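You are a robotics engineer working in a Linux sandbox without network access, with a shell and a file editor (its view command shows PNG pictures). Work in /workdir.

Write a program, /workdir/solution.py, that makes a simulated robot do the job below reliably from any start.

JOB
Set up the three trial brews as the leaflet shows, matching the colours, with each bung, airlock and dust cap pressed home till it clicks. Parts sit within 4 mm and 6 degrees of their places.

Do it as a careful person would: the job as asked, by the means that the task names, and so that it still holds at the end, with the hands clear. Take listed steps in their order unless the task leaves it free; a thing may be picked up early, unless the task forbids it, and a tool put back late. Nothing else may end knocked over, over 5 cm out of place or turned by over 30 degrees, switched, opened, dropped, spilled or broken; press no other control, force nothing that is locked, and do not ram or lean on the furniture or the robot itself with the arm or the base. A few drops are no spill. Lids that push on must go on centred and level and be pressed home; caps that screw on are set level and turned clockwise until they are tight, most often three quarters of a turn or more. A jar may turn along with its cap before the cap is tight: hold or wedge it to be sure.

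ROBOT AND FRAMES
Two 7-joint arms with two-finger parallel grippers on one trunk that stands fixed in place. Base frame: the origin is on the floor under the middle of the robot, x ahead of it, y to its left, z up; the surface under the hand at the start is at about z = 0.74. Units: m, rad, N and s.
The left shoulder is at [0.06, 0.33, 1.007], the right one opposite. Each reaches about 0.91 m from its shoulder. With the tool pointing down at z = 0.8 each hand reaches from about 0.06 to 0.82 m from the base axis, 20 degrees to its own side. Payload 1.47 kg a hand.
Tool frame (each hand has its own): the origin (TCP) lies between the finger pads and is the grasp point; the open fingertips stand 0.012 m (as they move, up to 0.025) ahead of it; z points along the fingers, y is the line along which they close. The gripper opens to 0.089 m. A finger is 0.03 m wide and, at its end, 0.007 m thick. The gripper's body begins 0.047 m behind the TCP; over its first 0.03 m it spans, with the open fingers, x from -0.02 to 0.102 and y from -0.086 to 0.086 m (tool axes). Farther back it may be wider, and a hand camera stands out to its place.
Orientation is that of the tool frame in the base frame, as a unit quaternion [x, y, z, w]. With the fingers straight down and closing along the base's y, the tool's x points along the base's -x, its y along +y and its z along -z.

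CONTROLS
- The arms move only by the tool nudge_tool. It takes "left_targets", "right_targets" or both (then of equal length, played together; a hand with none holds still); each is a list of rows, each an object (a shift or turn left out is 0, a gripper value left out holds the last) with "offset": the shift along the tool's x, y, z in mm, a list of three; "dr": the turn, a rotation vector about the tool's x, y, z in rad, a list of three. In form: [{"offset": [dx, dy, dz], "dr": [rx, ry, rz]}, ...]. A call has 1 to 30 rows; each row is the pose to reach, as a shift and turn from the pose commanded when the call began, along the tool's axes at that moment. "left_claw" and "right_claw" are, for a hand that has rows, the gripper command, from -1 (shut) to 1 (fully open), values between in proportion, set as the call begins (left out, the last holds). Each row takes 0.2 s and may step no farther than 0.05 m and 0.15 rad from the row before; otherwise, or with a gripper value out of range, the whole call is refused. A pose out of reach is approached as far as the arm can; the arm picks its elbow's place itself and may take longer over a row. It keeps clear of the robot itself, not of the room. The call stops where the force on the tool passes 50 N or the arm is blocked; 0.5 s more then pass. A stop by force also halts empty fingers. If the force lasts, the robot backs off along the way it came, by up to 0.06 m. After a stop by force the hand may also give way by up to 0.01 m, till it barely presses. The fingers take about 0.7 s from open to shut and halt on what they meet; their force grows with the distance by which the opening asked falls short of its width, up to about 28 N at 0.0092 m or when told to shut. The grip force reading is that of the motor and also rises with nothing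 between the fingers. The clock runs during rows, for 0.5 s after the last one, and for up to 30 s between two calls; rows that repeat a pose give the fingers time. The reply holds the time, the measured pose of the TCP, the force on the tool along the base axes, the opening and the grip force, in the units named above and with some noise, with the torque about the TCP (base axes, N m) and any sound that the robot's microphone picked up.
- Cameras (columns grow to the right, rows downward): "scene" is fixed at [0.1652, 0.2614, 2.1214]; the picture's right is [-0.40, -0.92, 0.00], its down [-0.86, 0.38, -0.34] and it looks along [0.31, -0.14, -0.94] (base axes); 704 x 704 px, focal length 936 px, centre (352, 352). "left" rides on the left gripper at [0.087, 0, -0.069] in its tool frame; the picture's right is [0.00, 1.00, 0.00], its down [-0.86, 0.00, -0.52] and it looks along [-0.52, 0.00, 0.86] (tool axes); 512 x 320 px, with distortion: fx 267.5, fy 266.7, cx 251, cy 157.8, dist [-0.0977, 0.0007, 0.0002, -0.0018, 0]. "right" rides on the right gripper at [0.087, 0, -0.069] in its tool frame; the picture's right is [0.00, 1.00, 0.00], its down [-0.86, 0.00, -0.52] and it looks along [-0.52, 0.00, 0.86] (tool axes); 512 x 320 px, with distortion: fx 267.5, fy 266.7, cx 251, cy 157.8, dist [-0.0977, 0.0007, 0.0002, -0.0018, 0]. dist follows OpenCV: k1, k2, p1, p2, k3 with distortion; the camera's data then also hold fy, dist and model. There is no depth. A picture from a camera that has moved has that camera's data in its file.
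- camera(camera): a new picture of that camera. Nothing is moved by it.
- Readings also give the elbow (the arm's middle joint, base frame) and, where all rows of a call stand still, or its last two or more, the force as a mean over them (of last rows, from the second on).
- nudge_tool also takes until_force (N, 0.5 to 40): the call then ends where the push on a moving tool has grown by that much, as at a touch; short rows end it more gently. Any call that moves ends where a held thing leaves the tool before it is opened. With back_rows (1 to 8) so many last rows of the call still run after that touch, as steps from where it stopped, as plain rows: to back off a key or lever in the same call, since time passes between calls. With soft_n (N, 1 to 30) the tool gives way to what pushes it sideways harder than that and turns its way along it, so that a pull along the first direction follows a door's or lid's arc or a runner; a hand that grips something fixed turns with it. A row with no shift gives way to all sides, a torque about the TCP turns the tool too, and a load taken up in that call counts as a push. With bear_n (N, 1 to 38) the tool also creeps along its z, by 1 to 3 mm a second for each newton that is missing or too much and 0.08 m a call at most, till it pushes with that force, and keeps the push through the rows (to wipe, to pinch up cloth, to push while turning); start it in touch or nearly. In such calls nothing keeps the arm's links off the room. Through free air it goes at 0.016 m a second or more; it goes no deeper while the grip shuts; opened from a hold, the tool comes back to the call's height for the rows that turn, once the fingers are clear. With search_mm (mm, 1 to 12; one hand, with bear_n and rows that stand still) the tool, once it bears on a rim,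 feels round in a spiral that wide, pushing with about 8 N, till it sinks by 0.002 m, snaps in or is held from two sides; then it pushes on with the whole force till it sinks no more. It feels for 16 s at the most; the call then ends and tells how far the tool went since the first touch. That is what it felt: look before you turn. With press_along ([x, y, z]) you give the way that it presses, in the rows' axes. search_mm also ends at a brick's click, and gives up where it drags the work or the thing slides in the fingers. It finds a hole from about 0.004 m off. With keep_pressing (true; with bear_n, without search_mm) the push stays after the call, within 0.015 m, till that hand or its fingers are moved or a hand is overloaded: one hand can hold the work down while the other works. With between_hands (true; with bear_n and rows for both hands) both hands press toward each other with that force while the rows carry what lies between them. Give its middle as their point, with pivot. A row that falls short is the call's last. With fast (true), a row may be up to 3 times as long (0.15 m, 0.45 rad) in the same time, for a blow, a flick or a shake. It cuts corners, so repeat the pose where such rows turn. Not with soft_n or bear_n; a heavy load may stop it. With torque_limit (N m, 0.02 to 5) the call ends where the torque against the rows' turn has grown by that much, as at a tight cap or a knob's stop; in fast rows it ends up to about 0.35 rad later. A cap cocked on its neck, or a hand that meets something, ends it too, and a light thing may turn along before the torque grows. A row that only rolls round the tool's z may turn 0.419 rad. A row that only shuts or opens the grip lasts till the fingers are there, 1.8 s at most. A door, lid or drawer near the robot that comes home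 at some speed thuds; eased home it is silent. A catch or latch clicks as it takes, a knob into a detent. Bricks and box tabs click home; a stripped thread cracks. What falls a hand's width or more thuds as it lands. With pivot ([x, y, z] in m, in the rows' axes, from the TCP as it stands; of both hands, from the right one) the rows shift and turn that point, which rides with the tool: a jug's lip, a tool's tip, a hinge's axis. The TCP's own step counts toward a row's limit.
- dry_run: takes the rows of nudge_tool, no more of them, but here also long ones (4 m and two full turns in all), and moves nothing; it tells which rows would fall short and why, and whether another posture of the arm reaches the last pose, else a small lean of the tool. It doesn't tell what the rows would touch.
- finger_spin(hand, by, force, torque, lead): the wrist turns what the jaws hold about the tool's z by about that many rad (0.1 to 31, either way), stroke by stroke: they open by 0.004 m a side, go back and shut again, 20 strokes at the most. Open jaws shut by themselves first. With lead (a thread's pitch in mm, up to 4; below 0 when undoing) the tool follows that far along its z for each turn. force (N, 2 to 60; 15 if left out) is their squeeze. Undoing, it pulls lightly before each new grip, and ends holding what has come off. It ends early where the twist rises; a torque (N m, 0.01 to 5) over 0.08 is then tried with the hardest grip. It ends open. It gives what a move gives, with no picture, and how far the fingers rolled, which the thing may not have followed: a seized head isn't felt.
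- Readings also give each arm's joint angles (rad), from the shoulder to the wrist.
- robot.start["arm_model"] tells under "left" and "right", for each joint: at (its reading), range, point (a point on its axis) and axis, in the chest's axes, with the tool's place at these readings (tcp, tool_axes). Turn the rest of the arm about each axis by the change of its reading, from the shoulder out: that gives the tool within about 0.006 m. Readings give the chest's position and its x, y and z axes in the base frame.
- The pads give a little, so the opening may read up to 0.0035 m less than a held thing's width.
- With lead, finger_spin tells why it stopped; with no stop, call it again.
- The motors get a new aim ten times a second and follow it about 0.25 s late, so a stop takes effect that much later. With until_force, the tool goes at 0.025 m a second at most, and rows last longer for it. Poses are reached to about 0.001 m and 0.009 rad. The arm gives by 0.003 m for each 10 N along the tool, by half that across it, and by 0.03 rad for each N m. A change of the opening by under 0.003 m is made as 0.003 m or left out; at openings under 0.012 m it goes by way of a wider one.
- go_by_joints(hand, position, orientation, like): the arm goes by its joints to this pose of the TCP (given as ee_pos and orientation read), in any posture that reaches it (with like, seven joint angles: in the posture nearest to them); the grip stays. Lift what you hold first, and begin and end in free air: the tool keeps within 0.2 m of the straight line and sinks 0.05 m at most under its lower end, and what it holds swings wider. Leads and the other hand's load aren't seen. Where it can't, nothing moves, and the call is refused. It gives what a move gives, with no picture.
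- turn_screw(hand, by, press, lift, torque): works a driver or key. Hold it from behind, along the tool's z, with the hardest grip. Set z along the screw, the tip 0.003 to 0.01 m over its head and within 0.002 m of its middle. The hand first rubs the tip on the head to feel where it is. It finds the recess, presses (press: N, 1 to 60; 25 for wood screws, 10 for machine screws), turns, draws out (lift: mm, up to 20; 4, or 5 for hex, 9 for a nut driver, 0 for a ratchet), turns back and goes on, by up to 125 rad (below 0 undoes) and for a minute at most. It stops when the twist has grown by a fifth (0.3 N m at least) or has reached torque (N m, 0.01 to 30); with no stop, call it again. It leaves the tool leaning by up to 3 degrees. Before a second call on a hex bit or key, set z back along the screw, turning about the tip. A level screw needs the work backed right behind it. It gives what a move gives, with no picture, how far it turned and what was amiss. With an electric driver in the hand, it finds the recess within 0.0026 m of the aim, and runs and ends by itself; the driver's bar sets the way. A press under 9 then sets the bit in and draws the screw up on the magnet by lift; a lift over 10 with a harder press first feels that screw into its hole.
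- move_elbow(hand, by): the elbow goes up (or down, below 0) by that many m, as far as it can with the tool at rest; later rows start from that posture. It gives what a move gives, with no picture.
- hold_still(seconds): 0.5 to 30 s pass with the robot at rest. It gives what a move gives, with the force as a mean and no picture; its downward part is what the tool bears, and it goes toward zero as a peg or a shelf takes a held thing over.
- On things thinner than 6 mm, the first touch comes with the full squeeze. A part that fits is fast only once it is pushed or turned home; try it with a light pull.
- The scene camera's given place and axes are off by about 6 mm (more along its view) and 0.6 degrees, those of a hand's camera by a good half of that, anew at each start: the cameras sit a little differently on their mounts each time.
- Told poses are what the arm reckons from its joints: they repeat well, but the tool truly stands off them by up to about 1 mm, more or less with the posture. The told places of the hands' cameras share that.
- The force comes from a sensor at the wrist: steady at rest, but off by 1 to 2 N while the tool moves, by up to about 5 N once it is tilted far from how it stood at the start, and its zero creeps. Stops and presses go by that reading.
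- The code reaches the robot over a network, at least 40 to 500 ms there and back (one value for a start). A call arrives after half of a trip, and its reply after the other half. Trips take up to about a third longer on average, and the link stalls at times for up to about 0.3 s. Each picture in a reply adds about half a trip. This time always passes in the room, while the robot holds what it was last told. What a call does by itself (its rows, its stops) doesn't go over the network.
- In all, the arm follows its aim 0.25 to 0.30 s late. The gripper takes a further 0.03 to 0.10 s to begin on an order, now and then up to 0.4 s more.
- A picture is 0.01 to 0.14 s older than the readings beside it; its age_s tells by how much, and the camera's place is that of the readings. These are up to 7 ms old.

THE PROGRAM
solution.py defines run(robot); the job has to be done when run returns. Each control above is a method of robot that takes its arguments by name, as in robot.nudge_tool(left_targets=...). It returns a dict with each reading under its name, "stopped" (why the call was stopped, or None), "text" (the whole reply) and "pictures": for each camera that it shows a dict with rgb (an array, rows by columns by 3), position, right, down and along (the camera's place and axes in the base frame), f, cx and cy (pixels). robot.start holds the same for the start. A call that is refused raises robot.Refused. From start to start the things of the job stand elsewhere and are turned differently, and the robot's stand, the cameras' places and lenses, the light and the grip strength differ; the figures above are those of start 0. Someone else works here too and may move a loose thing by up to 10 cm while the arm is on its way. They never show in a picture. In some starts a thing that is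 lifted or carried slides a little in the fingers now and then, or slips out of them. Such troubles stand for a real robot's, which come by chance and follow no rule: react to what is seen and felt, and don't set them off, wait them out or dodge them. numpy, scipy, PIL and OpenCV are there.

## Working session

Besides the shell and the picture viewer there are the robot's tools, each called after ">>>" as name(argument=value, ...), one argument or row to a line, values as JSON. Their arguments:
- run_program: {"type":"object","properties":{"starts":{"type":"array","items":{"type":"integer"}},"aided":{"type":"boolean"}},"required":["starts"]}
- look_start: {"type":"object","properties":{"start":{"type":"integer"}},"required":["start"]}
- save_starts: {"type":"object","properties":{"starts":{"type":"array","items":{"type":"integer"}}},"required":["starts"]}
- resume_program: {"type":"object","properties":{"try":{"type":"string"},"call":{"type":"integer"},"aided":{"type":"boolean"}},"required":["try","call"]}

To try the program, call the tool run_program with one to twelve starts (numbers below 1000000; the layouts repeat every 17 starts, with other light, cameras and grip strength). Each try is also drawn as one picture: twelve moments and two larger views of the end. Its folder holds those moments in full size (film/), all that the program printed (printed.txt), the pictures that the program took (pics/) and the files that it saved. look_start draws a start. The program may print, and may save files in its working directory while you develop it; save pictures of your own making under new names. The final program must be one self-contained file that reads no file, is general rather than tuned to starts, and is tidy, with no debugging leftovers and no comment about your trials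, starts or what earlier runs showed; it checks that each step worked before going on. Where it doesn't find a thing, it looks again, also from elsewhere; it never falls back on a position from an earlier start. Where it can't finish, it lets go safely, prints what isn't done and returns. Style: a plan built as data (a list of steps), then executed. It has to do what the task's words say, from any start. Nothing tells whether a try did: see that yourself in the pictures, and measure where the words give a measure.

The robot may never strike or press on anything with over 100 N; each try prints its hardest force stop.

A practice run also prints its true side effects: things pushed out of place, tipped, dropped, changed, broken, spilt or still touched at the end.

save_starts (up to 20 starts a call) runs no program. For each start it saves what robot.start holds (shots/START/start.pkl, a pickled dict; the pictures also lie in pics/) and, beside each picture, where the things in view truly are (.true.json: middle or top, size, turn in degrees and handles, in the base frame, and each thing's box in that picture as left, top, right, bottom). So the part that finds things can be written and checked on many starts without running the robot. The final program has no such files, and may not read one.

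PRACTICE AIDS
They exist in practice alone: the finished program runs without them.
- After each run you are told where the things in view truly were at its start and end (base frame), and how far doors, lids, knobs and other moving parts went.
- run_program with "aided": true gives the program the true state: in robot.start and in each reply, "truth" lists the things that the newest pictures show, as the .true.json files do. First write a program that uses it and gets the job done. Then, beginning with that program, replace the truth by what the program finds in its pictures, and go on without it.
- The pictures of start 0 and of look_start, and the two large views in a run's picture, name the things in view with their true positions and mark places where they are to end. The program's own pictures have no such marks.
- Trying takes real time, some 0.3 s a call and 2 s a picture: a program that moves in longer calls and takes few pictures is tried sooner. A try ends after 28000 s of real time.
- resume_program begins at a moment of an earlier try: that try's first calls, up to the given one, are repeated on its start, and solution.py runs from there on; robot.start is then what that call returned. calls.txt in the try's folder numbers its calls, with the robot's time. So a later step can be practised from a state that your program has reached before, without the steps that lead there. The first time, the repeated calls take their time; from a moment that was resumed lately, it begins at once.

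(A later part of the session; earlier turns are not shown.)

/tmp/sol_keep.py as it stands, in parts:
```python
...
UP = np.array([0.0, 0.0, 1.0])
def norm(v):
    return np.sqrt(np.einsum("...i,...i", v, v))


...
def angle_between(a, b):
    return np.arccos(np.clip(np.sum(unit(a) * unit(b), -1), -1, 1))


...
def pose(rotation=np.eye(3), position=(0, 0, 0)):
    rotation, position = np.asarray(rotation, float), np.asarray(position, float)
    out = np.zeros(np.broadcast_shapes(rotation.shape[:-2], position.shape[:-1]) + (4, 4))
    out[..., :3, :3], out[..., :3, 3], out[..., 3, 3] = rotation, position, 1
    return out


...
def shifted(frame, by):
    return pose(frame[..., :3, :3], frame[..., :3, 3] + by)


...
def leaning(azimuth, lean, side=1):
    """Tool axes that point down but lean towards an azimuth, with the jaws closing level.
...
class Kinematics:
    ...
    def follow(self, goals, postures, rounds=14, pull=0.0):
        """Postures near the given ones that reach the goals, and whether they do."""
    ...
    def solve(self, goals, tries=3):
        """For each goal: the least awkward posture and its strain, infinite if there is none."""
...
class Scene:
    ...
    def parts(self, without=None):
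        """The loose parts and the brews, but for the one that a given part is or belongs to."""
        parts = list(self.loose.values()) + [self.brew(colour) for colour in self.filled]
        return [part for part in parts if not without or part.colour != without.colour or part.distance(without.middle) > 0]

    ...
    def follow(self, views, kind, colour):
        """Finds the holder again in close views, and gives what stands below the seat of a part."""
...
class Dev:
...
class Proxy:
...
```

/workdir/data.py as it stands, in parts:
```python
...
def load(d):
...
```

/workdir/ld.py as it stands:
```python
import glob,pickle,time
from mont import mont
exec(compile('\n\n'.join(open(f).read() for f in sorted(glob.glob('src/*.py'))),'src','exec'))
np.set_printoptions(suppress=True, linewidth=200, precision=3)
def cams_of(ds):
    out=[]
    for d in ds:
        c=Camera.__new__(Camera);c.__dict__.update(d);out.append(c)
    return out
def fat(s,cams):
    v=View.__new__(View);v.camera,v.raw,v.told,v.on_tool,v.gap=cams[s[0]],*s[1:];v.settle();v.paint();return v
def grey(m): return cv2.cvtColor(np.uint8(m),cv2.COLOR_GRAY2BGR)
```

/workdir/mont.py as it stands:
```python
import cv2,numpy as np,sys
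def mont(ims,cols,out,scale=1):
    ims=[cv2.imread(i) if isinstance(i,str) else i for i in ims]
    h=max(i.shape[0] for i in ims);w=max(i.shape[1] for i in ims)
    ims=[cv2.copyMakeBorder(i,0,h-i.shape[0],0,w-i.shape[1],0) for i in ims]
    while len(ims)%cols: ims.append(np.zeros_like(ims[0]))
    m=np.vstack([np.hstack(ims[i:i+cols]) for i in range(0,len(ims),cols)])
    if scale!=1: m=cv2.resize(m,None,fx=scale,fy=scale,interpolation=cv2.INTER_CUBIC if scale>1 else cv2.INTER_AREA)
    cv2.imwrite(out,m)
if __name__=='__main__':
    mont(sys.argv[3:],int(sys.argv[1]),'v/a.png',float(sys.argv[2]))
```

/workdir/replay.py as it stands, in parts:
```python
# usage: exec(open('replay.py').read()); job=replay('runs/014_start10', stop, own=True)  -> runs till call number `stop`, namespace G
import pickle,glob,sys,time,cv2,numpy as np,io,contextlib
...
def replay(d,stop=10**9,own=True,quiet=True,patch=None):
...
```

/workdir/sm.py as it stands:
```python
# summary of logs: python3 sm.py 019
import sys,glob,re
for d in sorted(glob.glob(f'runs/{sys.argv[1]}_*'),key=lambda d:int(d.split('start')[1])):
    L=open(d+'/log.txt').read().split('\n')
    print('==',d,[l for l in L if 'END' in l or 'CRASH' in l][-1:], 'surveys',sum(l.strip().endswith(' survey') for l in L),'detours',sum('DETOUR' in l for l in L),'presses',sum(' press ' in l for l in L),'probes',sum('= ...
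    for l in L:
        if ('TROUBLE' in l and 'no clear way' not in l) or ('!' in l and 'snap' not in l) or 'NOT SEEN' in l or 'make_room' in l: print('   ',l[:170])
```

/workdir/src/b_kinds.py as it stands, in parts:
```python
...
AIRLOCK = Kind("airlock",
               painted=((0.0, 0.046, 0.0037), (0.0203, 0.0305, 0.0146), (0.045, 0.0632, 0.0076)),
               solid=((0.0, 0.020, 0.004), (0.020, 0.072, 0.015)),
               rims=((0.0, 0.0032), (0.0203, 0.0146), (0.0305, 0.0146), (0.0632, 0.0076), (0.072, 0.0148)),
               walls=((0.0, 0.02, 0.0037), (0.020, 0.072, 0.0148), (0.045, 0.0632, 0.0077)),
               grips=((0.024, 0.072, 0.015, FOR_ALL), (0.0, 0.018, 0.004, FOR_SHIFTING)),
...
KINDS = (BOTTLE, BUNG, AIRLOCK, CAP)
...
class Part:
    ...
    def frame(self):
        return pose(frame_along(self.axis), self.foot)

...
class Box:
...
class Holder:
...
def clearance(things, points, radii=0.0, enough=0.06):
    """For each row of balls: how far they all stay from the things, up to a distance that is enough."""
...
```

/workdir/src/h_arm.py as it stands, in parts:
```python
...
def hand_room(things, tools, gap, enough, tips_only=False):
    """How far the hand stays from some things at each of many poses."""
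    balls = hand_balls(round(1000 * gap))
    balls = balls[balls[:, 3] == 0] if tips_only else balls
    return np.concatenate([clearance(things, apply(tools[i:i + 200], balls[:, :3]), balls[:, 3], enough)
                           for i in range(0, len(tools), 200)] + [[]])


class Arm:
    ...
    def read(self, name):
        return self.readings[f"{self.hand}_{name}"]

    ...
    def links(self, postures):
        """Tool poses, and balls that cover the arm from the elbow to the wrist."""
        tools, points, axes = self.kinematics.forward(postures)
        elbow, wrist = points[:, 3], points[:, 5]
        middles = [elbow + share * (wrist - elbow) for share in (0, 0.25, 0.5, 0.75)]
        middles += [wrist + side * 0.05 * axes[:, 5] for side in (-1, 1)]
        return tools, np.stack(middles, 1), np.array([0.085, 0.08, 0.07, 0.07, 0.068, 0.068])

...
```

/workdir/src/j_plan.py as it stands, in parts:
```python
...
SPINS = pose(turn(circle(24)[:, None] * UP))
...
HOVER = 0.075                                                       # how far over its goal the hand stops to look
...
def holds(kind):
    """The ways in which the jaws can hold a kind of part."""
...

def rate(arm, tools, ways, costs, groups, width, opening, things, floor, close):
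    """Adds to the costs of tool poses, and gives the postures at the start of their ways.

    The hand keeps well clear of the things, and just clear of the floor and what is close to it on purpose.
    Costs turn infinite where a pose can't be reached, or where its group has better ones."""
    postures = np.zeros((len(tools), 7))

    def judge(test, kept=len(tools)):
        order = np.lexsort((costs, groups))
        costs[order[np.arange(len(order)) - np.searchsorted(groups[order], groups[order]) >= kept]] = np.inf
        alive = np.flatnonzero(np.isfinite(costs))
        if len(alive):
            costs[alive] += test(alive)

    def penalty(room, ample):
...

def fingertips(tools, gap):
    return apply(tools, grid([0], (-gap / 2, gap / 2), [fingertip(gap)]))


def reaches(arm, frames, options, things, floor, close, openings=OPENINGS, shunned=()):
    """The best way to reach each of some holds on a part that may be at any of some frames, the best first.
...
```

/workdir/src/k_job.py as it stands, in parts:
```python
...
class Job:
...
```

>>> run_program(
  starts=[13,3,8,14,26,32],
  aided=true,
)

```text
start 13: the program ran to its end; ended at 787 s after 608 calls; force stops 0; side effects: none; picture: runs/023_start13/film.png
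truly, at the start (base frame, m): bottle holder middle [0.625, 0.091, 0.76], turned -12.0 degrees; trial bottle middle [0.698, 0.479, 0.817], turned -67.0 degrees; trial bottle middle [0.552, 0.201, 0.788], turned 170.0 degrees; trial bottle middle [0.7, 0.349, 0.817], turned 32.0 degrees; bored bung middle [0.573, -0.271, 0.764], turned -98.0 degrees; airlock middle [0.741, -0.149, 0.788], turned -98.0 degrees; dust cap middle [0.661, -0.173, 0.756], turned -121.0 degrees; bored bung middle [0.6, -0.099, 0.764], turned -155.0 degrees; airlock middle [0.668, -0.281, 0.765], turned -59.0 degrees; dust cap middle [0.638, -0.326, 0.753], turned -21.0 degrees; bored bung middle [0.638, -0.234, 0.764], turned -9.0 degrees; airlock middle [0.598, -0.155, 0.765], turned -41.0 degrees; dust cap middle [0.678, -0.102, 0.756], turned 30.0 degrees; airlock board middle [0.657, -0.21, 0.756], turned -98.0 degrees
truly, at the end (base frame, m): bottle holder middle [0.625, 0.091, 0.76], turned -12.0 degrees; trial bottle middle [0.538, 0.111, 0.821], turned -126.0 degrees; trial bottle middle [0.626, 0.091, 0.821], turned -42.0 degrees; trial bottle middle [0.714, 0.071, 0.821], turned 31.0 degrees; bored bung middle [0.538, 0.111, 0.889], turned -5.0 degrees; airlock middle [0.538, 0.111, 0.919], turned -66.0 degrees; dust cap middle [0.538, 0.111, 0.954], turned -92.0 degrees; bored bung middle [0.626, 0.091, 0.889], turned 169.0 degrees; airlock middle [0.626, 0.091, 0.919], turned -76.0 degrees; dust cap middle [0.626, 0.091, 0.954], turned 59.0 degrees; bored bung middle [0.714, 0.071, 0.889], turned -71.0 degrees; airlock middle [0.714, 0.071, 0.919], turned -75.0 degrees; dust cap middle [0.714, 0.071, 0.954], turned 29.0 degrees

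start 3: the program ran to its end; ended at 896 s after 631 calls; force stops 0; side effects: none; picture: runs/023_start3/film.png
truly, at the start (base frame, m): bottle holder middle [0.674, -0.069, 0.76], turned -96.0 degrees; trial bottle middle [0.7, 0.326, 0.817], turned 81.0 degrees; trial bottle middle [0.69, 0.09, 0.801], turned 174.0 degrees; trial bottle middle [0.625, 0.239, 0.817], turned -14.0 degrees; bored bung middle [0.591, -0.447, 0.755], turned -98.0 degrees; airlock middle [0.899, -0.271, 0.754], turned -179.0 degrees; dust cap middle [0.709, -0.345, 0.756], turned -136.0 degrees; bored bung middle [0.62, -0.292, 0.764], turned 134.0 degrees; airlock middle [0.803, -0.36, 0.788], turned -90.0 degrees; dust cap middle [0.73, -0.416, 0.756], turned -24.0 degrees; bored bung middle [0.664, -0.403, 0.764], turned -85.0 degrees; airlock middle [0.769, -0.498, 0.758], turned -32.0 degrees; dust cap middle [0.733, -0.267, 0.756], turned -113.0 degrees
truly, at the end (base frame, m): bottle holder middle [0.675, -0.069, 0.76], turned -96.0 degrees; trial bottle middle [0.685, 0.019, 0.821], turned 50.0 degrees; trial bottle middle [0.675, -0.07, 0.821], turned 164.0 degrees; trial bottle middle [0.665, -0.159, 0.821], turned -59.0 degrees; bored bung middle [0.685, 0.019, 0.889], turned 24.0 degrees; airlock middle [0.857, -0.181, 0.755], turned -176.0 degrees; dust cap middle [0.709, -0.345, 0.756], turned -136.0 degrees; bored bung middle [0.675, -0.07, 0.889], turned 161.0 degrees; airlock middle [0.675, -0.07, 0.919], turned -50.0 degrees; dust cap middle [0.675, -0.07, 0.954], turned 30.0 degrees; bored bung middle [0.665, -0.159, 0.889], turned -84.0 degrees; airlock middle [0.665, -0.159, 0.919], turned -50.0 degrees; dust cap middle [0.665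, -0.159, 0.954], turned -113.0 degrees
Not done: seat the red airlock; there is no way to take the red airlock
Not done: seat the red dust cap
Not done: check the red brew

start 8: the program ran to its end; ended at 927 s after 726 calls; force stops 0; side effects: none; picture: runs/023_start8/film.png
truly, at the start (base frame, m): bottle holder middle [0.612, 0.065, 0.76], turned -158.0 degrees; trial bottle middle [0.459, 0.327, 0.769], turned -90.0 degrees; trial bottle middle [0.696, 0.245, 0.817], turned 71.0 degrees; trial bottle middle [0.64, 0.544, 0.769], turned 4.0 degrees; bored bung middle [0.549, -0.313, 0.755], turned -88.0 degrees; airlock middle [0.775, -0.161, 0.788], turned -84.0 degrees; dust cap middle [0.617, -0.275, 0.756], turned 172.0 degrees; bored bung middle [0.517, -0.18, 0.754], turned -87.0 degrees; airlock middle [0.836, -0.224, 0.754], turned 4.0 degrees; dust cap middle [0.656, -0.358, 0.756], turned -137.0 degrees; bored bung middle [0.542, -0.244, 0.755], turned -91.0 degrees; airlock middle [0.835, -0.308, 0.754], turned 177.0 degrees; dust cap middle [0.676, -0.187, 0.756], turned -94.0 degrees; bottle board middle [0.668, 0.34, 0.745], turned -90.0 degrees
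truly, at the end (base frame, m): bottle holder middle [0.613, 0.066, 0.76], turned -158.0 degrees; trial bottle middle [0.696, 0.101, 0.821], turned 83.0 degrees; trial bottle middle [0.613, 0.067, 0.821], turned 56.0 degrees; trial bottle middle [0.53, 0.033, 0.821], turned 32.0 degrees; bored bung middle [0.696, 0.102, 0.889], turned -176.0 degrees; airlock middle [0.696, 0.102, 0.919], turned -85.0 degrees; dust cap middle [0.696, 0.102, 0.954], turned -178.0 degrees; bored bung middle [0.613, 0.067, 0.889], turned -21.0 degrees; airlock middle [0.613, 0.067, 0.919], turned 92.0 degrees; dust cap middle [0.613, 0.067, 0.954], turned -17.0 degrees; bored bung middle [0.53, 0.033, 0.889], turned -115.0 degrees; airlock middle [0.53, 0.033, 0.919], turned 92.0 degrees; dust cap middle [0.53, 0.034, 0.954], turned -57.0 degrees

start 14: the program ran to its end; ended at 1033 s after 671 calls; force stops 0; side effects: none; picture: runs/023_start14/film.png
truly, at the start (base frame, m): bottle holder middle [0.605, 0.114, 0.76], turned 76.0 degrees; trial bottle middle [0.749, 0.447, 0.817], turned -83.0 degrees; trial bottle middle [0.746, 0.19, 0.769], turned -1.0 degrees; trial bottle middle [0.666, 0.476, 0.817], turned -13.0 degrees; bored bung middle [0.618, -0.31, 0.764], turned -1.0 degrees; airlock middle [0.834, -0.139, 0.759], turned 72.0 degrees; dust cap middle [0.688, -0.156, 0.756], turned 85.0 degrees; bored bung middle [0.579, -0.131, 0.764], turned 86.0 degrees; airlock middle [0.851, -0.217, 0.755], turned -180.0 degrees; dust cap middle [0.701, -0.313, 0.756], turned 103.0 degrees; bored bung middle [0.628, -0.142, 0.764], turned -85.0 degrees; airlock middle [0.761, -0.006, 0.755], turned -89.0 degrees; dust cap middle [0.682, -0.095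, 0.755], turned 157.0 degrees; bottle board middle [0.668, 0.39, 0.745], turned -90.0 degrees; airlock board middle [0.678, -0.21, 0.756], turned -90.0 degrees
truly, at the end (base frame, m): bottle holder middle [0.604, 0.115, 0.76], turned 76.0 degrees; trial bottle middle [0.584, 0.028, 0.821], turned -105.0 degrees; trial bottle middle [0.604, 0.115, 0.821], turned 143.0 degrees; trial bottle middle [0.626, 0.203, 0.821], turned -60.0 degrees; bored bung middle [0.584, 0.028, 0.889], turned 60.0 degrees; airlock middle [0.584, 0.028, 0.919], turned 165.0 degrees; dust cap middle [0.584, 0.028, 0.954], turned 100.0 degrees; bored bung middle [0.604, 0.115, 0.889], turned 115.0 degrees; airlock middle [0.604, 0.115, 0.919], turned 123.0 degrees; dust cap middle [0.604, 0.115, 0.954], turned 120.0 degrees; bored bung middle [0.626, 0.203, 0.889], turned -61.0 degrees; airlock middle [0.626, 0.203, 0.919], turned 134.0 degrees; dust cap middle [0.626, 0.204, 0.954], turned 113.0 degrees

start 26: the program ran to its end; ended at 927 s after 704 calls; force stops 0; side effects: none; picture: runs/023_start26/film.png
truly, at the start (base frame, m): bottle holder middle [0.65, -0.061, 0.76], turned -159.0 degrees; trial bottle middle [0.72, 0.212, 0.817], turned 35.0 degrees; trial bottle middle [0.582, 0.129, 0.817], turned 17.0 degrees; trial bottle middle [0.629, 0.291, 0.817], turned 166.0 degrees; bored bung middle [0.613, -0.347, 0.764], turned 51.0 degrees; airlock middle [0.819, -0.268, 0.755], turned 1.0 degrees; dust cap middle [0.672, -0.36, 0.756], turned -90.0 degrees; bored bung middle [0.574, -0.274, 0.764], turned -157.0 degrees; airlock middle [0.609, -0.45, 0.765], turned -4.0 degrees; dust cap middle [0.673, -0.449, 0.756], turned -110.0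 degrees; bored bung middle [0.556, -0.409, 0.754], turned 91.0 degrees; airlock middle [0.816, -0.429, 0.755], turned -1.0 degrees; dust cap middle [0.654, -0.258, 0.756], turned -76.0 degrees; bottle board middle [0.681, 0.196, 0.745], turned -107.0 degrees; airlock board middle [0.677, -0.36, 0.756], turned -90.0 degrees
truly, at the end (base frame, m): bottle holder middle [0.651, -0.06, 0.76], turned -159.0 degrees; trial bottle middle [0.735, -0.028, 0.821], turned 20.0 degrees; trial bottle middle [0.651, -0.06, 0.821], turned 17.0 degrees; trial bottle middle [0.568, -0.092, 0.821], turned 122.0 degrees; bored bung middle [0.735, -0.028, 0.889], turned 126.0 degrees; airlock middle [0.735, -0.028, 0.919], turned 60.0 degrees; dust cap middle [0.735, -0.028, 0.954], turned 1.0 degrees; bored bung middle [0.651, -0.06, 0.889], turned -158.0 degrees; airlock middle [0.651, -0.06, 0.919], turned -90.0 degrees; dust cap middle [0.651, -0.06, 0.954], turned -45.0 degrees; bored bung middle [0.568, -0.092, 0.889], turned 139.0 degrees; airlock middle [0.568, -0.092, 0.919], turned 0.0 degrees; dust cap middle [0.568, -0.092, 0.954], turned -76.0 degrees

start 32: the program ran to its end; ended at 806 s after 592 calls; force stops 0; side effects: none; picture: runs/023_start32/film.png
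truly, at the start (base frame, m): bottle holder middle [0.587, 0.041, 0.76], turned 173.0 degrees; trial bottle middle [0.6, 0.258, 0.817], turned -90.0 degrees; trial bottle middle [0.526, 0.181, 0.817], turned -25.0 degrees; trial bottle middle [0.477, 0.3, 0.817], turned 180.0 degrees; bored bung middle [0.467, -0.341, 0.764], turned 115.0 degrees; airlock middle [0.688, -0.102, 0.754], turned -93.0 degrees; dust cap middle [0.535, -0.314, 0.756], turned 79.0 degrees; bored bung middle [0.465, -0.194, 0.764], turned 21.0 degrees; airlock middle [0.459, -0.259, 0.765], turned 22.0 degrees; dust cap middle [0.488, -0.409, 0.754], turned -177.0 degrees; bored bung middle [0.555, -0.379, 0.764], turned 3.0 degrees; airlock middle [0.721, -0.401, 0.755], turned 178.0 degrees; dust cap middle [0.566, -0.247, 0.756], turned 36.0 degrees; airlock board middle [0.555, -0.298, 0.756], turned -94.0 degrees; bottle board middle [0.534, 0.267, 0.745], turned -116.0 degrees
truly, at the end (base frame, m): bottle holder middle [0.587, 0.041, 0.76], turned 173.0 degrees; trial bottle middle [0.676, 0.03, 0.821], turned -90.0 degrees; trial bottle middle [0.588, 0.042, 0.821], turned -26.0 degrees; trial bottle middle [0.498, 0.052, 0.821], turned 135.0 degrees; bored bung middle [0.676, 0.03, 0.889], turned 85.0 degrees; airlock middle [0.676, 0.03, 0.919], turned -75.0 degrees; dust cap middle [0.676, 0.03, 0.954], turned 154.0 degrees; bored bung middle [0.588, 0.042, 0.889], turned 7.0 degrees; airlock middle [0.588, 0.042, 0.919], turned -104.0 degrees; dust cap middle [0.588, 0.042, 0.954], turned -91.0 degrees; bored bung middle [0.498, 0.052, 0.889], turned 38.0 degrees; airlock middle [0.498, 0.052, 0.919], turned 5.0 degrees; dust cap middle [0.498, 0.052, 0.954], turned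 66.0 degrees
```

```bash
cd /workdir && python3 sm.py 023 | cut -c1-200; grep -n "red airlock" runs/023_start3/log.txt | cut -c1-200 | head -30
```

```text
== runs/023_start3 [' 629   896 END cpu 97 MB 285'] surveys 1 detours 2 presses 0 probes 10
     290   426  make_room red airlock
     329   489  make_room red airlock
     329   489   TROUBLE in make_room : there is no way to take the red airlock
     339   502  make_room red airlock
     339   502   TROUBLE in make_room : there is no way to take the red airlock
     450   647  TROUBLE in take : the red airlock is no longer where it was
     474   678  make_room red airlock
     474   678   TROUBLE in make_room : there is no way to take the red airlock
     485   696  make_room red airlock
     485   696   TROUBLE in make_room : there is no way to take the red airlock
     496   713  make_room red airlock
     496   713   TROUBLE in make_room : there is no way to take the red airlock
     507   729  make_room red airlock
     507   729   TROUBLE in make_room : there is no way to take the red airlock
     519   748  make_room red airlock
     519   748   TROUBLE in make_room : there is no way to take the red airlock
== runs/023_start8 [' 723   928 END cpu 93 MB 295'] surveys 1 detours 3 presses 0 probes 18
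     252   354  TROUBLE in replan : there is no way to set down the blue bung
     353   473  make_room yellow airlock
== runs/023_start13 [' 608   787 END cpu 84 MB 271'] surveys 1 detours 0 presses 1 probes 12
     286   386  ! stopped in row 1 (right hand): the arm was blocked; the commanded pose is now the measured one 
== runs/023_start14 [' 667  1033 END cpu 86 MB 297'] surveys 1 detours 2 presses 0 probes 18
== runs/023_start26 [' 702   927 END cpu 91 MB 270'] surveys 1 detours 2 presses 2 probes 12
     309   428  ! stopped in row 3 (right hand): the held thing left the tool; the commanded pose is now the measured one 
     664   877  ! stopped in row 1 (right hand): the held thing left the tool; the commanded pose is now the measured one 
== runs/023_start32 [' 590   806 END cpu 87 MB 303'] surveys 1 detours 1 presses 0 probes 12
60: 278   412 place red airlock
61: 290   426  = prepare red airlock at [0.899, -0.273, 0.755] lean 91.9 az 91 | ERR [-0.4, -1.8, 0.9] tilt 90 cred 1.31  inf None
62: 290   426  make_room red airlock
68: 329   489  = prepare red airlock at [0.898, -0.272, 0.755] lean 90.5 az 91 | ERR [-0.6, -1.2, 1.0] tilt 90 cred 1.33  inf None
69: 329   489  make_room red airlock
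70: 329   489   TROUBLE in make_room : there is no way to take the red airlock
72: 329   489 place red airlock
73: 339   502  = prepare red airlock at [0.898, -0.272, 0.755] lean 90.3 az 91 | ERR [-0.5, -1.0, 0.7] tilt 90 cred 1.35  inf None
74: 339   502  make_room red airlock
75: 339   502   TROUBLE in make_room : there is no way to take the red airlock
99: 431   622 place red airlock
100: 443   637  = prepare red airlock at [0.899, -0.272, 0.755] lean 90.9 az 91 | ERR [-0.5, -1.4, 1.1] tilt 90 cred 1.33 DETOUR 5.6 r fam(0.0, 90, 1) c6.4(h0.8) lean30 az-1 op16
101: 450   647  TROUBLE in take : the red airlock is no longer where it was
103: 450   647 place red airlock
104: 474   678  = prepare red airlock at [0.857, -0.182, 0.755] lean 90.8 az 93 | ERR [0.1, -1.1, -0.4] tilt 90 cred 1.46  inf None
105: 474   678  make_room red airlock
106: 474   678   TROUBLE in make_room : there is no way to take the red airlock
108: 474   678 place red airlock
109: 485   696  = prepare red airlock at [0.857, -0.182, 0.756] lean 90.9 az 94 | ERR [-0.1, -1.3, 1.0] tilt 90 cred 1.41  inf None
110: 485   696  make_room red airlock
111: 485   696   TROUBLE in make_room : there is no way to take the red airlock
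113: 485   696 place red airlock
114: 496   713  = prepare red airlock at [0.857, -0.182, 0.756] lean 91.2 az 94 | ERR [0.1, -1.2, 0.6] tilt 90 cred 1.43  inf None
115: 496   713  make_room red airlock
116: 496   713   TROUBLE in make_room : there is no way to take the red airlock
118: 496   713 place red airlock
119: 507   729  = prepare red airlock at [0.857, -0.182, 0.756] lean 91.2 az 93 | ERR [-0.3, -1.4, 0.9] tilt 90 cred 1.40  inf None
120: 507   729  make_room red airlock
121: 507   729   TROUBLE in make_room : there is no way to take the red airlock
123: 507   729 place red airlock
```

View /workdir/runs/023_start3/film.png

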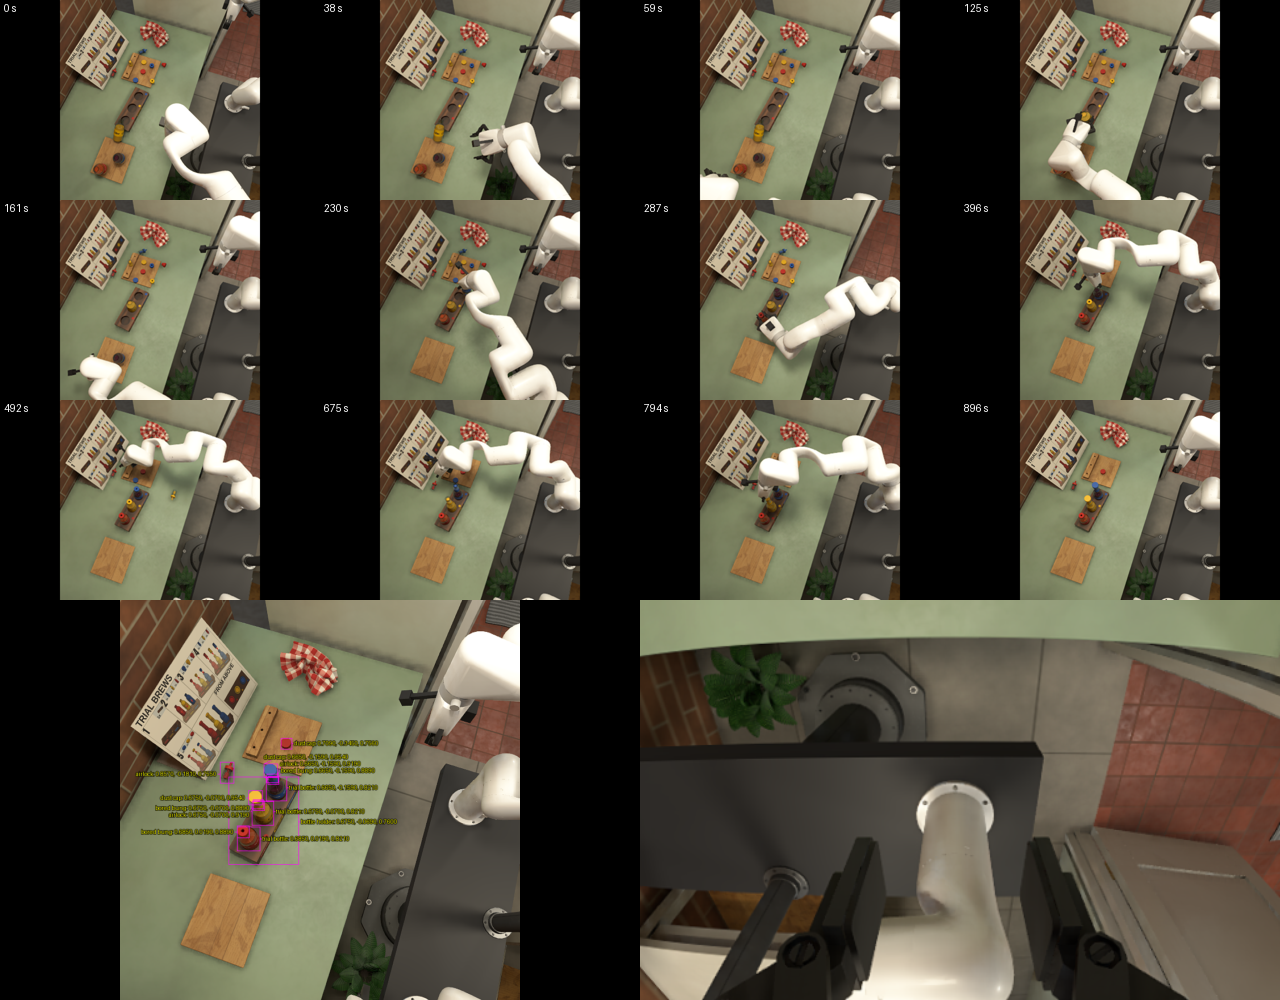

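```bash
cd /workdir && cat > snap.py <<'E'
# python3 snap.py run call out : pickles the scene state at a call (loose parts, boxes, postures)
exec(open('replay.py').read())
def state(job):
    s=job.scene;B=lambda L:[(b.frame,b.half) for b in L]
    return dict(floor=B(s.floor),fixtures=B(s.fixtures),leaflet=B(s.leaflet),cloth=B(s.cloth),table=s.table,holder=(s.holder.frame,s.holder.colours),
      loose=[(p.kind.name,p.colour,p.middle,p.axis) for p in s.loose.values()],placed={c:[k.name for k in L] for c,L in s.placed.items()},
      readings={k:v for k,v in job.arms[0].readings.items()},on_tool=[a.camera.on_tool for a in job.arms],
      held=[a.held and (a.held.kind.name,a.held.colour,a.held.middle,a.held.axis) for a in job.arms])
run_dir,calls=sys.argv[1],[int(x) for x in sys.argv[2:]]
def patch():
    inner=Proxy.keep
    def keep(s,item):
        if Dev.n in calls and Dev.job: pickle.dump(state(Dev.job),open(f"v/state_{run_dir}_{Dev.n}.pkl",'wb'))
        return inner(s,item)
    Proxy.keep=keep
job=replay('runs/'+run_dir,max(calls)+1,own=True,patch=patch)
E
cat > st.py <<'E'
exec(open('ld.py').read())
KN={k.name:k for k in KINDS}
class Fake: Refused=KeyError
def describe(r):
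    if r is None: return None
    T=r.tool;return f"{r.arm.hand[0]} fam{r.hold.family} c{r.cost:.1f}(h{r.hold.cost:.1f}) lean{np.degrees(angle_between(T[:3,2],-UP)):.0f} az{np.degrees(np.arctan2(T[1,2],T[0,2])):.0f} op{r.opening*1000:.0f}"
def restore(name):
    S=pickle.load(open(f'v/state_{name}.pkl','rb'));n=int(name.split('start')[1].split('_')[0])%17
    f=Fake();f.start=pickle.load(open(f'shots/{n}/start.pkl','rb'));f.start['arm_model']=S['readings']['arm_model']
    job=Job(f);s=job.scene
    job.arms[0].readings.update({k:v for k,v in S['readings'].items() if k!='pictures'})
    for k in ('floor','fixtures','leaflet','cloth'): setattr(s,k,[Box(*b) for b in S[k]])
    s.table=S['table'];s.holder=Holder(*S['holder']);s.doubted=False
    s.loose={(KN[k],c):Part(KN[k],c,m,a) for k,c,m,a in S['loose']};s.placed={c:[KN[k] for k in L] for c,L in S['placed'].items()}
    for a,h in zip(job.arms,S['held']): a.held=h and Part(KN[h[0]],*h[1:])
    return job
E
ls shots | tr '\n' ' '; (OMP_NUM_THREADS=1 python3 snap.py 023_start3 291 444 475 & OMP_NUM_THREADS=1 python3 snap.py 023_start8 253 354; wait); ls v/state*; grep -n -B3 -A12 "no way to set down" runs/023_start8/log.txt | cut -c1-220
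```

```text
0 1 10 11 12 13 14 15 16 2 3 4 5 6 7 8 9 v/state_023_start3_291.pkl
v/state_023_start3_444.pkl
v/state_023_start3_475.pkl
v/state_023_start8_253.pkl
v/state_023_start8_354.pkl
44- 241   341  = prepare blue bung at [0.543, -0.244, 0.756] lean 88.3 az 175 | ERR [1.0, -0.4, 0.5] tilt 90 cred 1.48  0.6 r fam(0.014, 90, -1) c1.2(h1.0) lean2 az175 op46
45- 252   354  = look_past blue bung at [0.541, -0.245, 0.83] lean 92.1 az 175 | ERR [0.1, -0.9, -0.4] tilt 90 in hand [16.3, 0.3, 16.0] [-0.998 -0.     0.057] gap 0.0244
46- 252   354  = take gap 0.0244 in hand [16.3, 0.3, 16.0] [-0.998 -0.     0.057]
47: 252   354  TROUBLE in replan : there is no way to set down the blue bung
48- 252   354 recover 
49- 252   354  set_aside 
50- 252   354   = replan r fam() c0.2(h0.0) lean3 az180 op45
51- 256   363 place blue bung
52- 265   372  = prepare blue bung at [0.416, -0.233, 0.754] lean 88.9 az -178 | ERR [1.3, 0.5, -1.0] tilt 90 cred 1.41  1.1 r fam(0.014, 90, -1) c1.6(h1.1) lean1 az-178 op46
53- 277   388  = look_past blue bung at [0.416, -0.234, 0.83] lean 90.6 az -178 | ERR [1.2, -0.9, 0.4] tilt 90 in hand [18.8, 0.7, 16.5] [-1.     0.     0.027] gap 0.0249
54- 277   388  = take gap 0.0249 in hand [18.8, 0.7, 16.5] [-1.     0.     0.027]
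55- 277   388  = replan r fam() c0.4(h0.0) lean92 az120 op46
56- 280   391  = look_past blue bung at [0.497, -0.03, 0.897] lean 2.0 az 124 | ERR [-2.5, 2.5, 2.3] tilt 1 in hand [16.7, 0.7, 19.0] [-0.998  0.     0.058] gap 0.0249
57- 284   395  = look_past blue bung at [0.568, -0.035, 0.897] lean 1.9 az 124 | ERR [-1.5, 3.1, 2.4] tilt 1 in hand [16.8, 0.7, 19.1] [-0.998  0.     0.057] gap 0.0249
58- 284   395  = fit_brew blue bottle at [0.528, 0.033, 0.823] lean 0.4 az 83 | ERR [-1.6, 0.6, 1.8] tilt 0 cred 1.38
59- 289   403  = probe 6.7 off [-0.3, -0.5] F [-1.1, -0.9, -3.9]
```

```bash
cd /workdir && cat > p1.py <<'E'
exec(open('st.py').read())
import sys
S=open('src/j_plan.py').read();S=S[S.index('def rate'):S.index('def fingertips')]
exec(S.replace("            costs[alive] += test(alive)","            costs[alive] += test(alive)\n        STAT.append((len(alive),int(np.isfinite(costs).sum())))"))
for name in ('023_start3_291','023_start3_444','023_start3_475'):
    job=restore(name);part=job.scene.loose[AIRLOCK,'red'];arm=job.arms[1]
    STAT=[]
    r=reaches(arm,part.frame@SPINS,holds(AIRLOCK),job.things(arm,without=part),job.scene.floor,[part])
    print(name,part.middle,part.axis,[describe(x) for x in r[:4]]);print(np.array(STAT).reshape(-1,10))
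    print(job.scene.leaflet[0].frame, [(str(p),p.middle) for p in job.scene.parts() if norm(p.middle-part.middle)<0.3])
    # by lean: which obstacle
    things=job.things(arm,without=part)
    for lean in (0,10,20,30,40,50,60,70,80):
        T=pose(leaning(0.0,np.radians(lean)),part.middle+0.0*UP);T=shifted(T,-0.008*T[:3,2])
        q,s=arm.kinematics.solve(T[None]);q2,ok=arm.kinematics.follow(shifted(T,HOVER*UP)[None],q,6)
        print(lean,s,ok,[(i,type(t).__name__,round(float(clearance([t],*arm.links(q)[1:])[0]),3),round(float(hand_room([t],T[None],0.046,0.06)[0]),3)) for i,t in enumerate(things+job.scene.floor) if min(clearance([t],*arm.links(q)[1:])[0],hand_room([t],T[None],0.046,0.06)[0])<0.01])
E
OMP_NUM_THREADS=1 python3 p1.py
```

```text
023_start3_291 [ 0.899 -0.273  0.755] [-0.019  0.999 -0.033] []
[[42432  9700  9700   638   638     0     0     0     0     0]
 [42432  9700  9700   638   638     0     0     0     0     0]
 [12816  3120  3120   670   670   170   110     8     4     0]
 [12816  3120  3120   670   670   600   304    30    16     0]
 [  288   156   156    48    48    44    44     8     6     0]
 [  288   156   156    48    48    42    42     7     5     0]]
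[[ 0.5    0.042 -0.865  1.075]
 [-0.021  0.999  0.036 -0.349]
 [ 0.866  0.     0.5    0.822]
 [ 0.     0.     0.     1.   ]] [('red airlock', array([ 0.899, -0.273,  0.755])), ('red dust cap', array([ 0.708, -0.346,  0.756])), ('yellow airlock', array([ 0.803, -0.361,  0.786])), ('yellow dust cap', array([ 0.729, -0.416,  0.756])), ('blue airlock', array([ 0.769, -0.5  ,  0.757])), ('blue dust cap', array([ 0.732, -0.268,  0.756])), ('blue brew', array([ 0.664, -0.16 ,  0.829]))]
0 [inf] [False] [(6, 'Box', 0.06, -0.041), (18, 'Box', 0.06, -0.0)]
10 [inf] [False] [(6, 'Box', 0.06, -0.019), (18, 'Box', 0.06, -0.003)]
20 [inf] [False] [(6, 'Box', 0.06, -0.001), (18, 'Box', 0.06, -0.005)]
30 [inf] [ True] [(6, 'Box', 0.06, -0.001), (16, 'Part', 0.003, 0.06), (18, 'Box', 0.06, -0.006)]
40 [0.967] [ True] [(2, 'Box', 0.06, 0.003), (6, 'Box', 0.06, 0.001), (16, 'Part', -0.004, 0.06), (18, 'Box', 0.06, -0.007)]
50 [1.027] [ True] [(2, 'Box', 0.06, -0.014), (6, 'Box', 0.06, 0.003), (16, 'Part', -0.02, 0.055), (18, 'Box', 0.047, -0.007), (20, 'Box', 0.038, 0.008)]
60 [0.513] [ True] [(2, 'Box', 0.06, -0.017), (6, 'Box', 0.06, 0.005), (8, 'Box', -0.022, 0.033), (13, 'Part', 0.03, 0.007), (16, 'Part', -0.045, 0.044), (18, 'Box', 0.001, -0.007), (20, 'Box', -0.009, -0.01)]
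70 [inf] [ True] [(2, 'Box', 0.06, -0.022), (6, 'Box', 0.06, 0.004), (13, 'Part', 0.06, 0.002), (18, 'Box', 0.06, -0.018), (20, 'Box', 0.06, -0.01)]
80 [inf] [False] [(2, 'Box', 0.06, -0.017), (6, 'Box', 0.06, 0.001), (8, 'Box', 0.045, 0.002), (13, 'Part', 0.059, -0.025), (16, 'Part', -0.003, 0.037), (18, 'Box', 0.049, -0.035), (20, 'Box', 0.039, -0.013)]
023_start3_444 [ 0.899 -0.272  0.755] [-0.012  1.    -0.015] ['r fam(0.0, 90, 1) c6.4(h0.8) lean30 az-1 op16', 'r fam(0.0, 90, 1) c6.4(h0.8) lean30 az-1 op16', 'r fam(0.0, 90, -1) c6.7(h1.0) lean30 az-1 op16', 'r fam(0.0, 90, -1) c6.7(h1.0) lean30 az-1 op16']
[[42432  9700  9700   792   792     0     0     0     0     0]
 [42432  9700  9700   792   792     0     0     0     0     0]
 [12816  3120  3120   640   640   186   112     8     4     0]
 [12816  3120  3120   640   640   594   290    40    22     4]
 [  288   156   156    60    60    52    52     9     6     0]
 [  288   156   156    60    60    50    50     8     6     0]]
[[ 0.5    0.042 -0.865  1.075]
 [-0.021  0.999  0.036 -0.349]
 [ 0.866  0.     0.5    0.822]
 [ 0.     0.     0.     1.   ]] [('red airlock', array([ 0.899, -0.272,  0.755])), ('red dust cap', array([ 0.709, -0.346,  0.756])), ('yellow dust cap', array([ 0.729, -0.417,  0.756])), ('blue dust cap', array([ 0.732, -0.268,  0.756])), ('blue brew', array([ 0.664, -0.16 ,  0.855]))]
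0 [inf] [False] [(6, 'Box', 0.06, -0.041), (16, 'Box', 0.06, -0.0)]
10 [inf] [False] [(6, 'Box', 0.06, -0.019), (14, 'Part', 0.006, 0.06), (16, 'Box', 0.06, -0.003)]
20 [inf] [False] [(6, 'Box', 0.06, -0.001), (14, 'Part', -0.003, 0.06), (16, 'Box', 0.06, -0.005)]
30 [inf] [ True] [(6, 'Box', 0.06, -0.0), (14, 'Part', -0.004, 0.06), (16, 'Box', 0.06, -0.006)]
40 [0.965] [ True] [(2, 'Box', 0.06, 0.004), (6, 'Box', 0.06, 0.001), (14, 'Part', -0.004, 0.06), (16, 'Box', 0.06, -0.007)]
50 [1.024] [ True] [(2, 'Box', 0.06, -0.014), (6, 'Box', 0.06, 0.003), (14, 'Part', -0.02, 0.049), (16, 'Box', 0.047, -0.007), (18, 'Box', 0.038, 0.008)]
60 [0.508] [ True] [(2, 'Box', 0.06, -0.016), (6, 'Box', 0.06, 0.006), (8, 'Box', -0.022, 0.033), (11, 'Part', 0.03, 0.007), (14, 'Part', -0.044, 0.044), (16, 'Box', 0.002, -0.006), (18, 'Box', -0.008, -0.01)]
70 [inf] [ True] [(2, 'Box', 0.06, -0.022), (6, 'Box', 0.06, 0.004), (11, 'Part', 0.06, 0.002), (16, 'Box', 0.06, -0.018), (18, 'Box', 0.06, -0.01)]
80 [inf] [False] [(2, 'Box', 0.06, -0.016), (6, 'Box', 0.06, 0.001), (8, 'Box', 0.045, 0.002), (11, 'Part', 0.059, -0.025), (14, 'Part', -0.003, 0.037), (16, 'Box', 0.049, -0.035), (18, 'Box', 0.039, -0.013)]
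023_start3_475 [ 0.857 -0.182  0.755] [-0.061  0.998 -0.014] []
[[42432  9700  9700   638   638   638   200    72    38     0]
 [42432  9700  9700   638   638   638   200    84    42     0]
 [12816  3120  3120   580   580   580   286    66    34     0]
 [12816  3120  3120   580   580   580   286    85    44     0]
 [  288   156   156    56    56    56    52    17    12     0]
 [  288   156   156    56    56    56    52    17    12     0]]
[[ 0.5    0.042 -0.865  1.075]
 [-0.021  0.999  0.036 -0.349]
 [ 0.866  0.     0.5    0.822]
 [ 0.     0.     0.     1.   ]] [('red dust cap', array([ 0.709, -0.346,  0.756])), ('yellow dust cap', array([ 0.729, -0.417,  0.756])), ('blue dust cap', array([ 0.732, -0.268,  0.756])), ('red airlock', array([ 0.857, -0.182,  0.755])), ('red brew', array([0.684, 0.019, 0.829])), ('yellow brew', array([ 0.674, -0.07 ,  0.855])), ('blue brew', array([ 0.664, -0.16 ,  0.855]))]
0 [inf] [False] [(6, 'Box', 0.06, -0.002), (14, 'Part', -0.018, 0.06), (16, 'Box', 0.06, -0.001)]
10 [inf] [False] [(14, 'Part', -0.037, 0.06), (16, 'Box', 0.06, -0.003)]
20 [inf] [False] [(13, 'Part', 0.0, 0.06), (14, 'Part', -0.058, 0.053), (16, 'Box', 0.06, -0.005)]
30 [0.565] [ True] [(13, 'Part', 0.008, 0.06), (14, 'Part', -0.073, 0.01), (16, 'Box', 0.06, -0.007)]
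40 [0.551] [ True] [(14, 'Part', -0.036, -0.028), (16, 'Box', 0.06, -0.007)]
50 [0.749] [ True] [(2, 'Box', 0.06, 0.009), (8, 'Box', 0.006, 0.007), (14, 'Part', -0.018, -0.04), (16, 'Box', 0.045, -0.008)]
60 [1.181] [ True] [(2, 'Box', 0.06, 0.008), (8, 'Box', 0.06, 0.001), (14, 'Part', -0.037, -0.044), (16, 'Box', 0.06, -0.007)]
70 [1.471] [ True] [(2, 'Box', 0.06, 0.008), (8, 'Box', 0.051, -0.015), (14, 'Part', -0.065, -0.052), (16, 'Box', 0.06, -0.019), (18, 'Box', 0.06, 0.006)]
80 [1.668] [ True] [(2, 'Box', 0.06, 0.008), (8, 'Box', -0.045, -0.043), (13, 'Part', -0.005, 0.014), (14, 'Part', -0.013, -0.048), (16, 'Box', -0.094, -0.036), (18, 'Box', -0.014, -0.0)]
```

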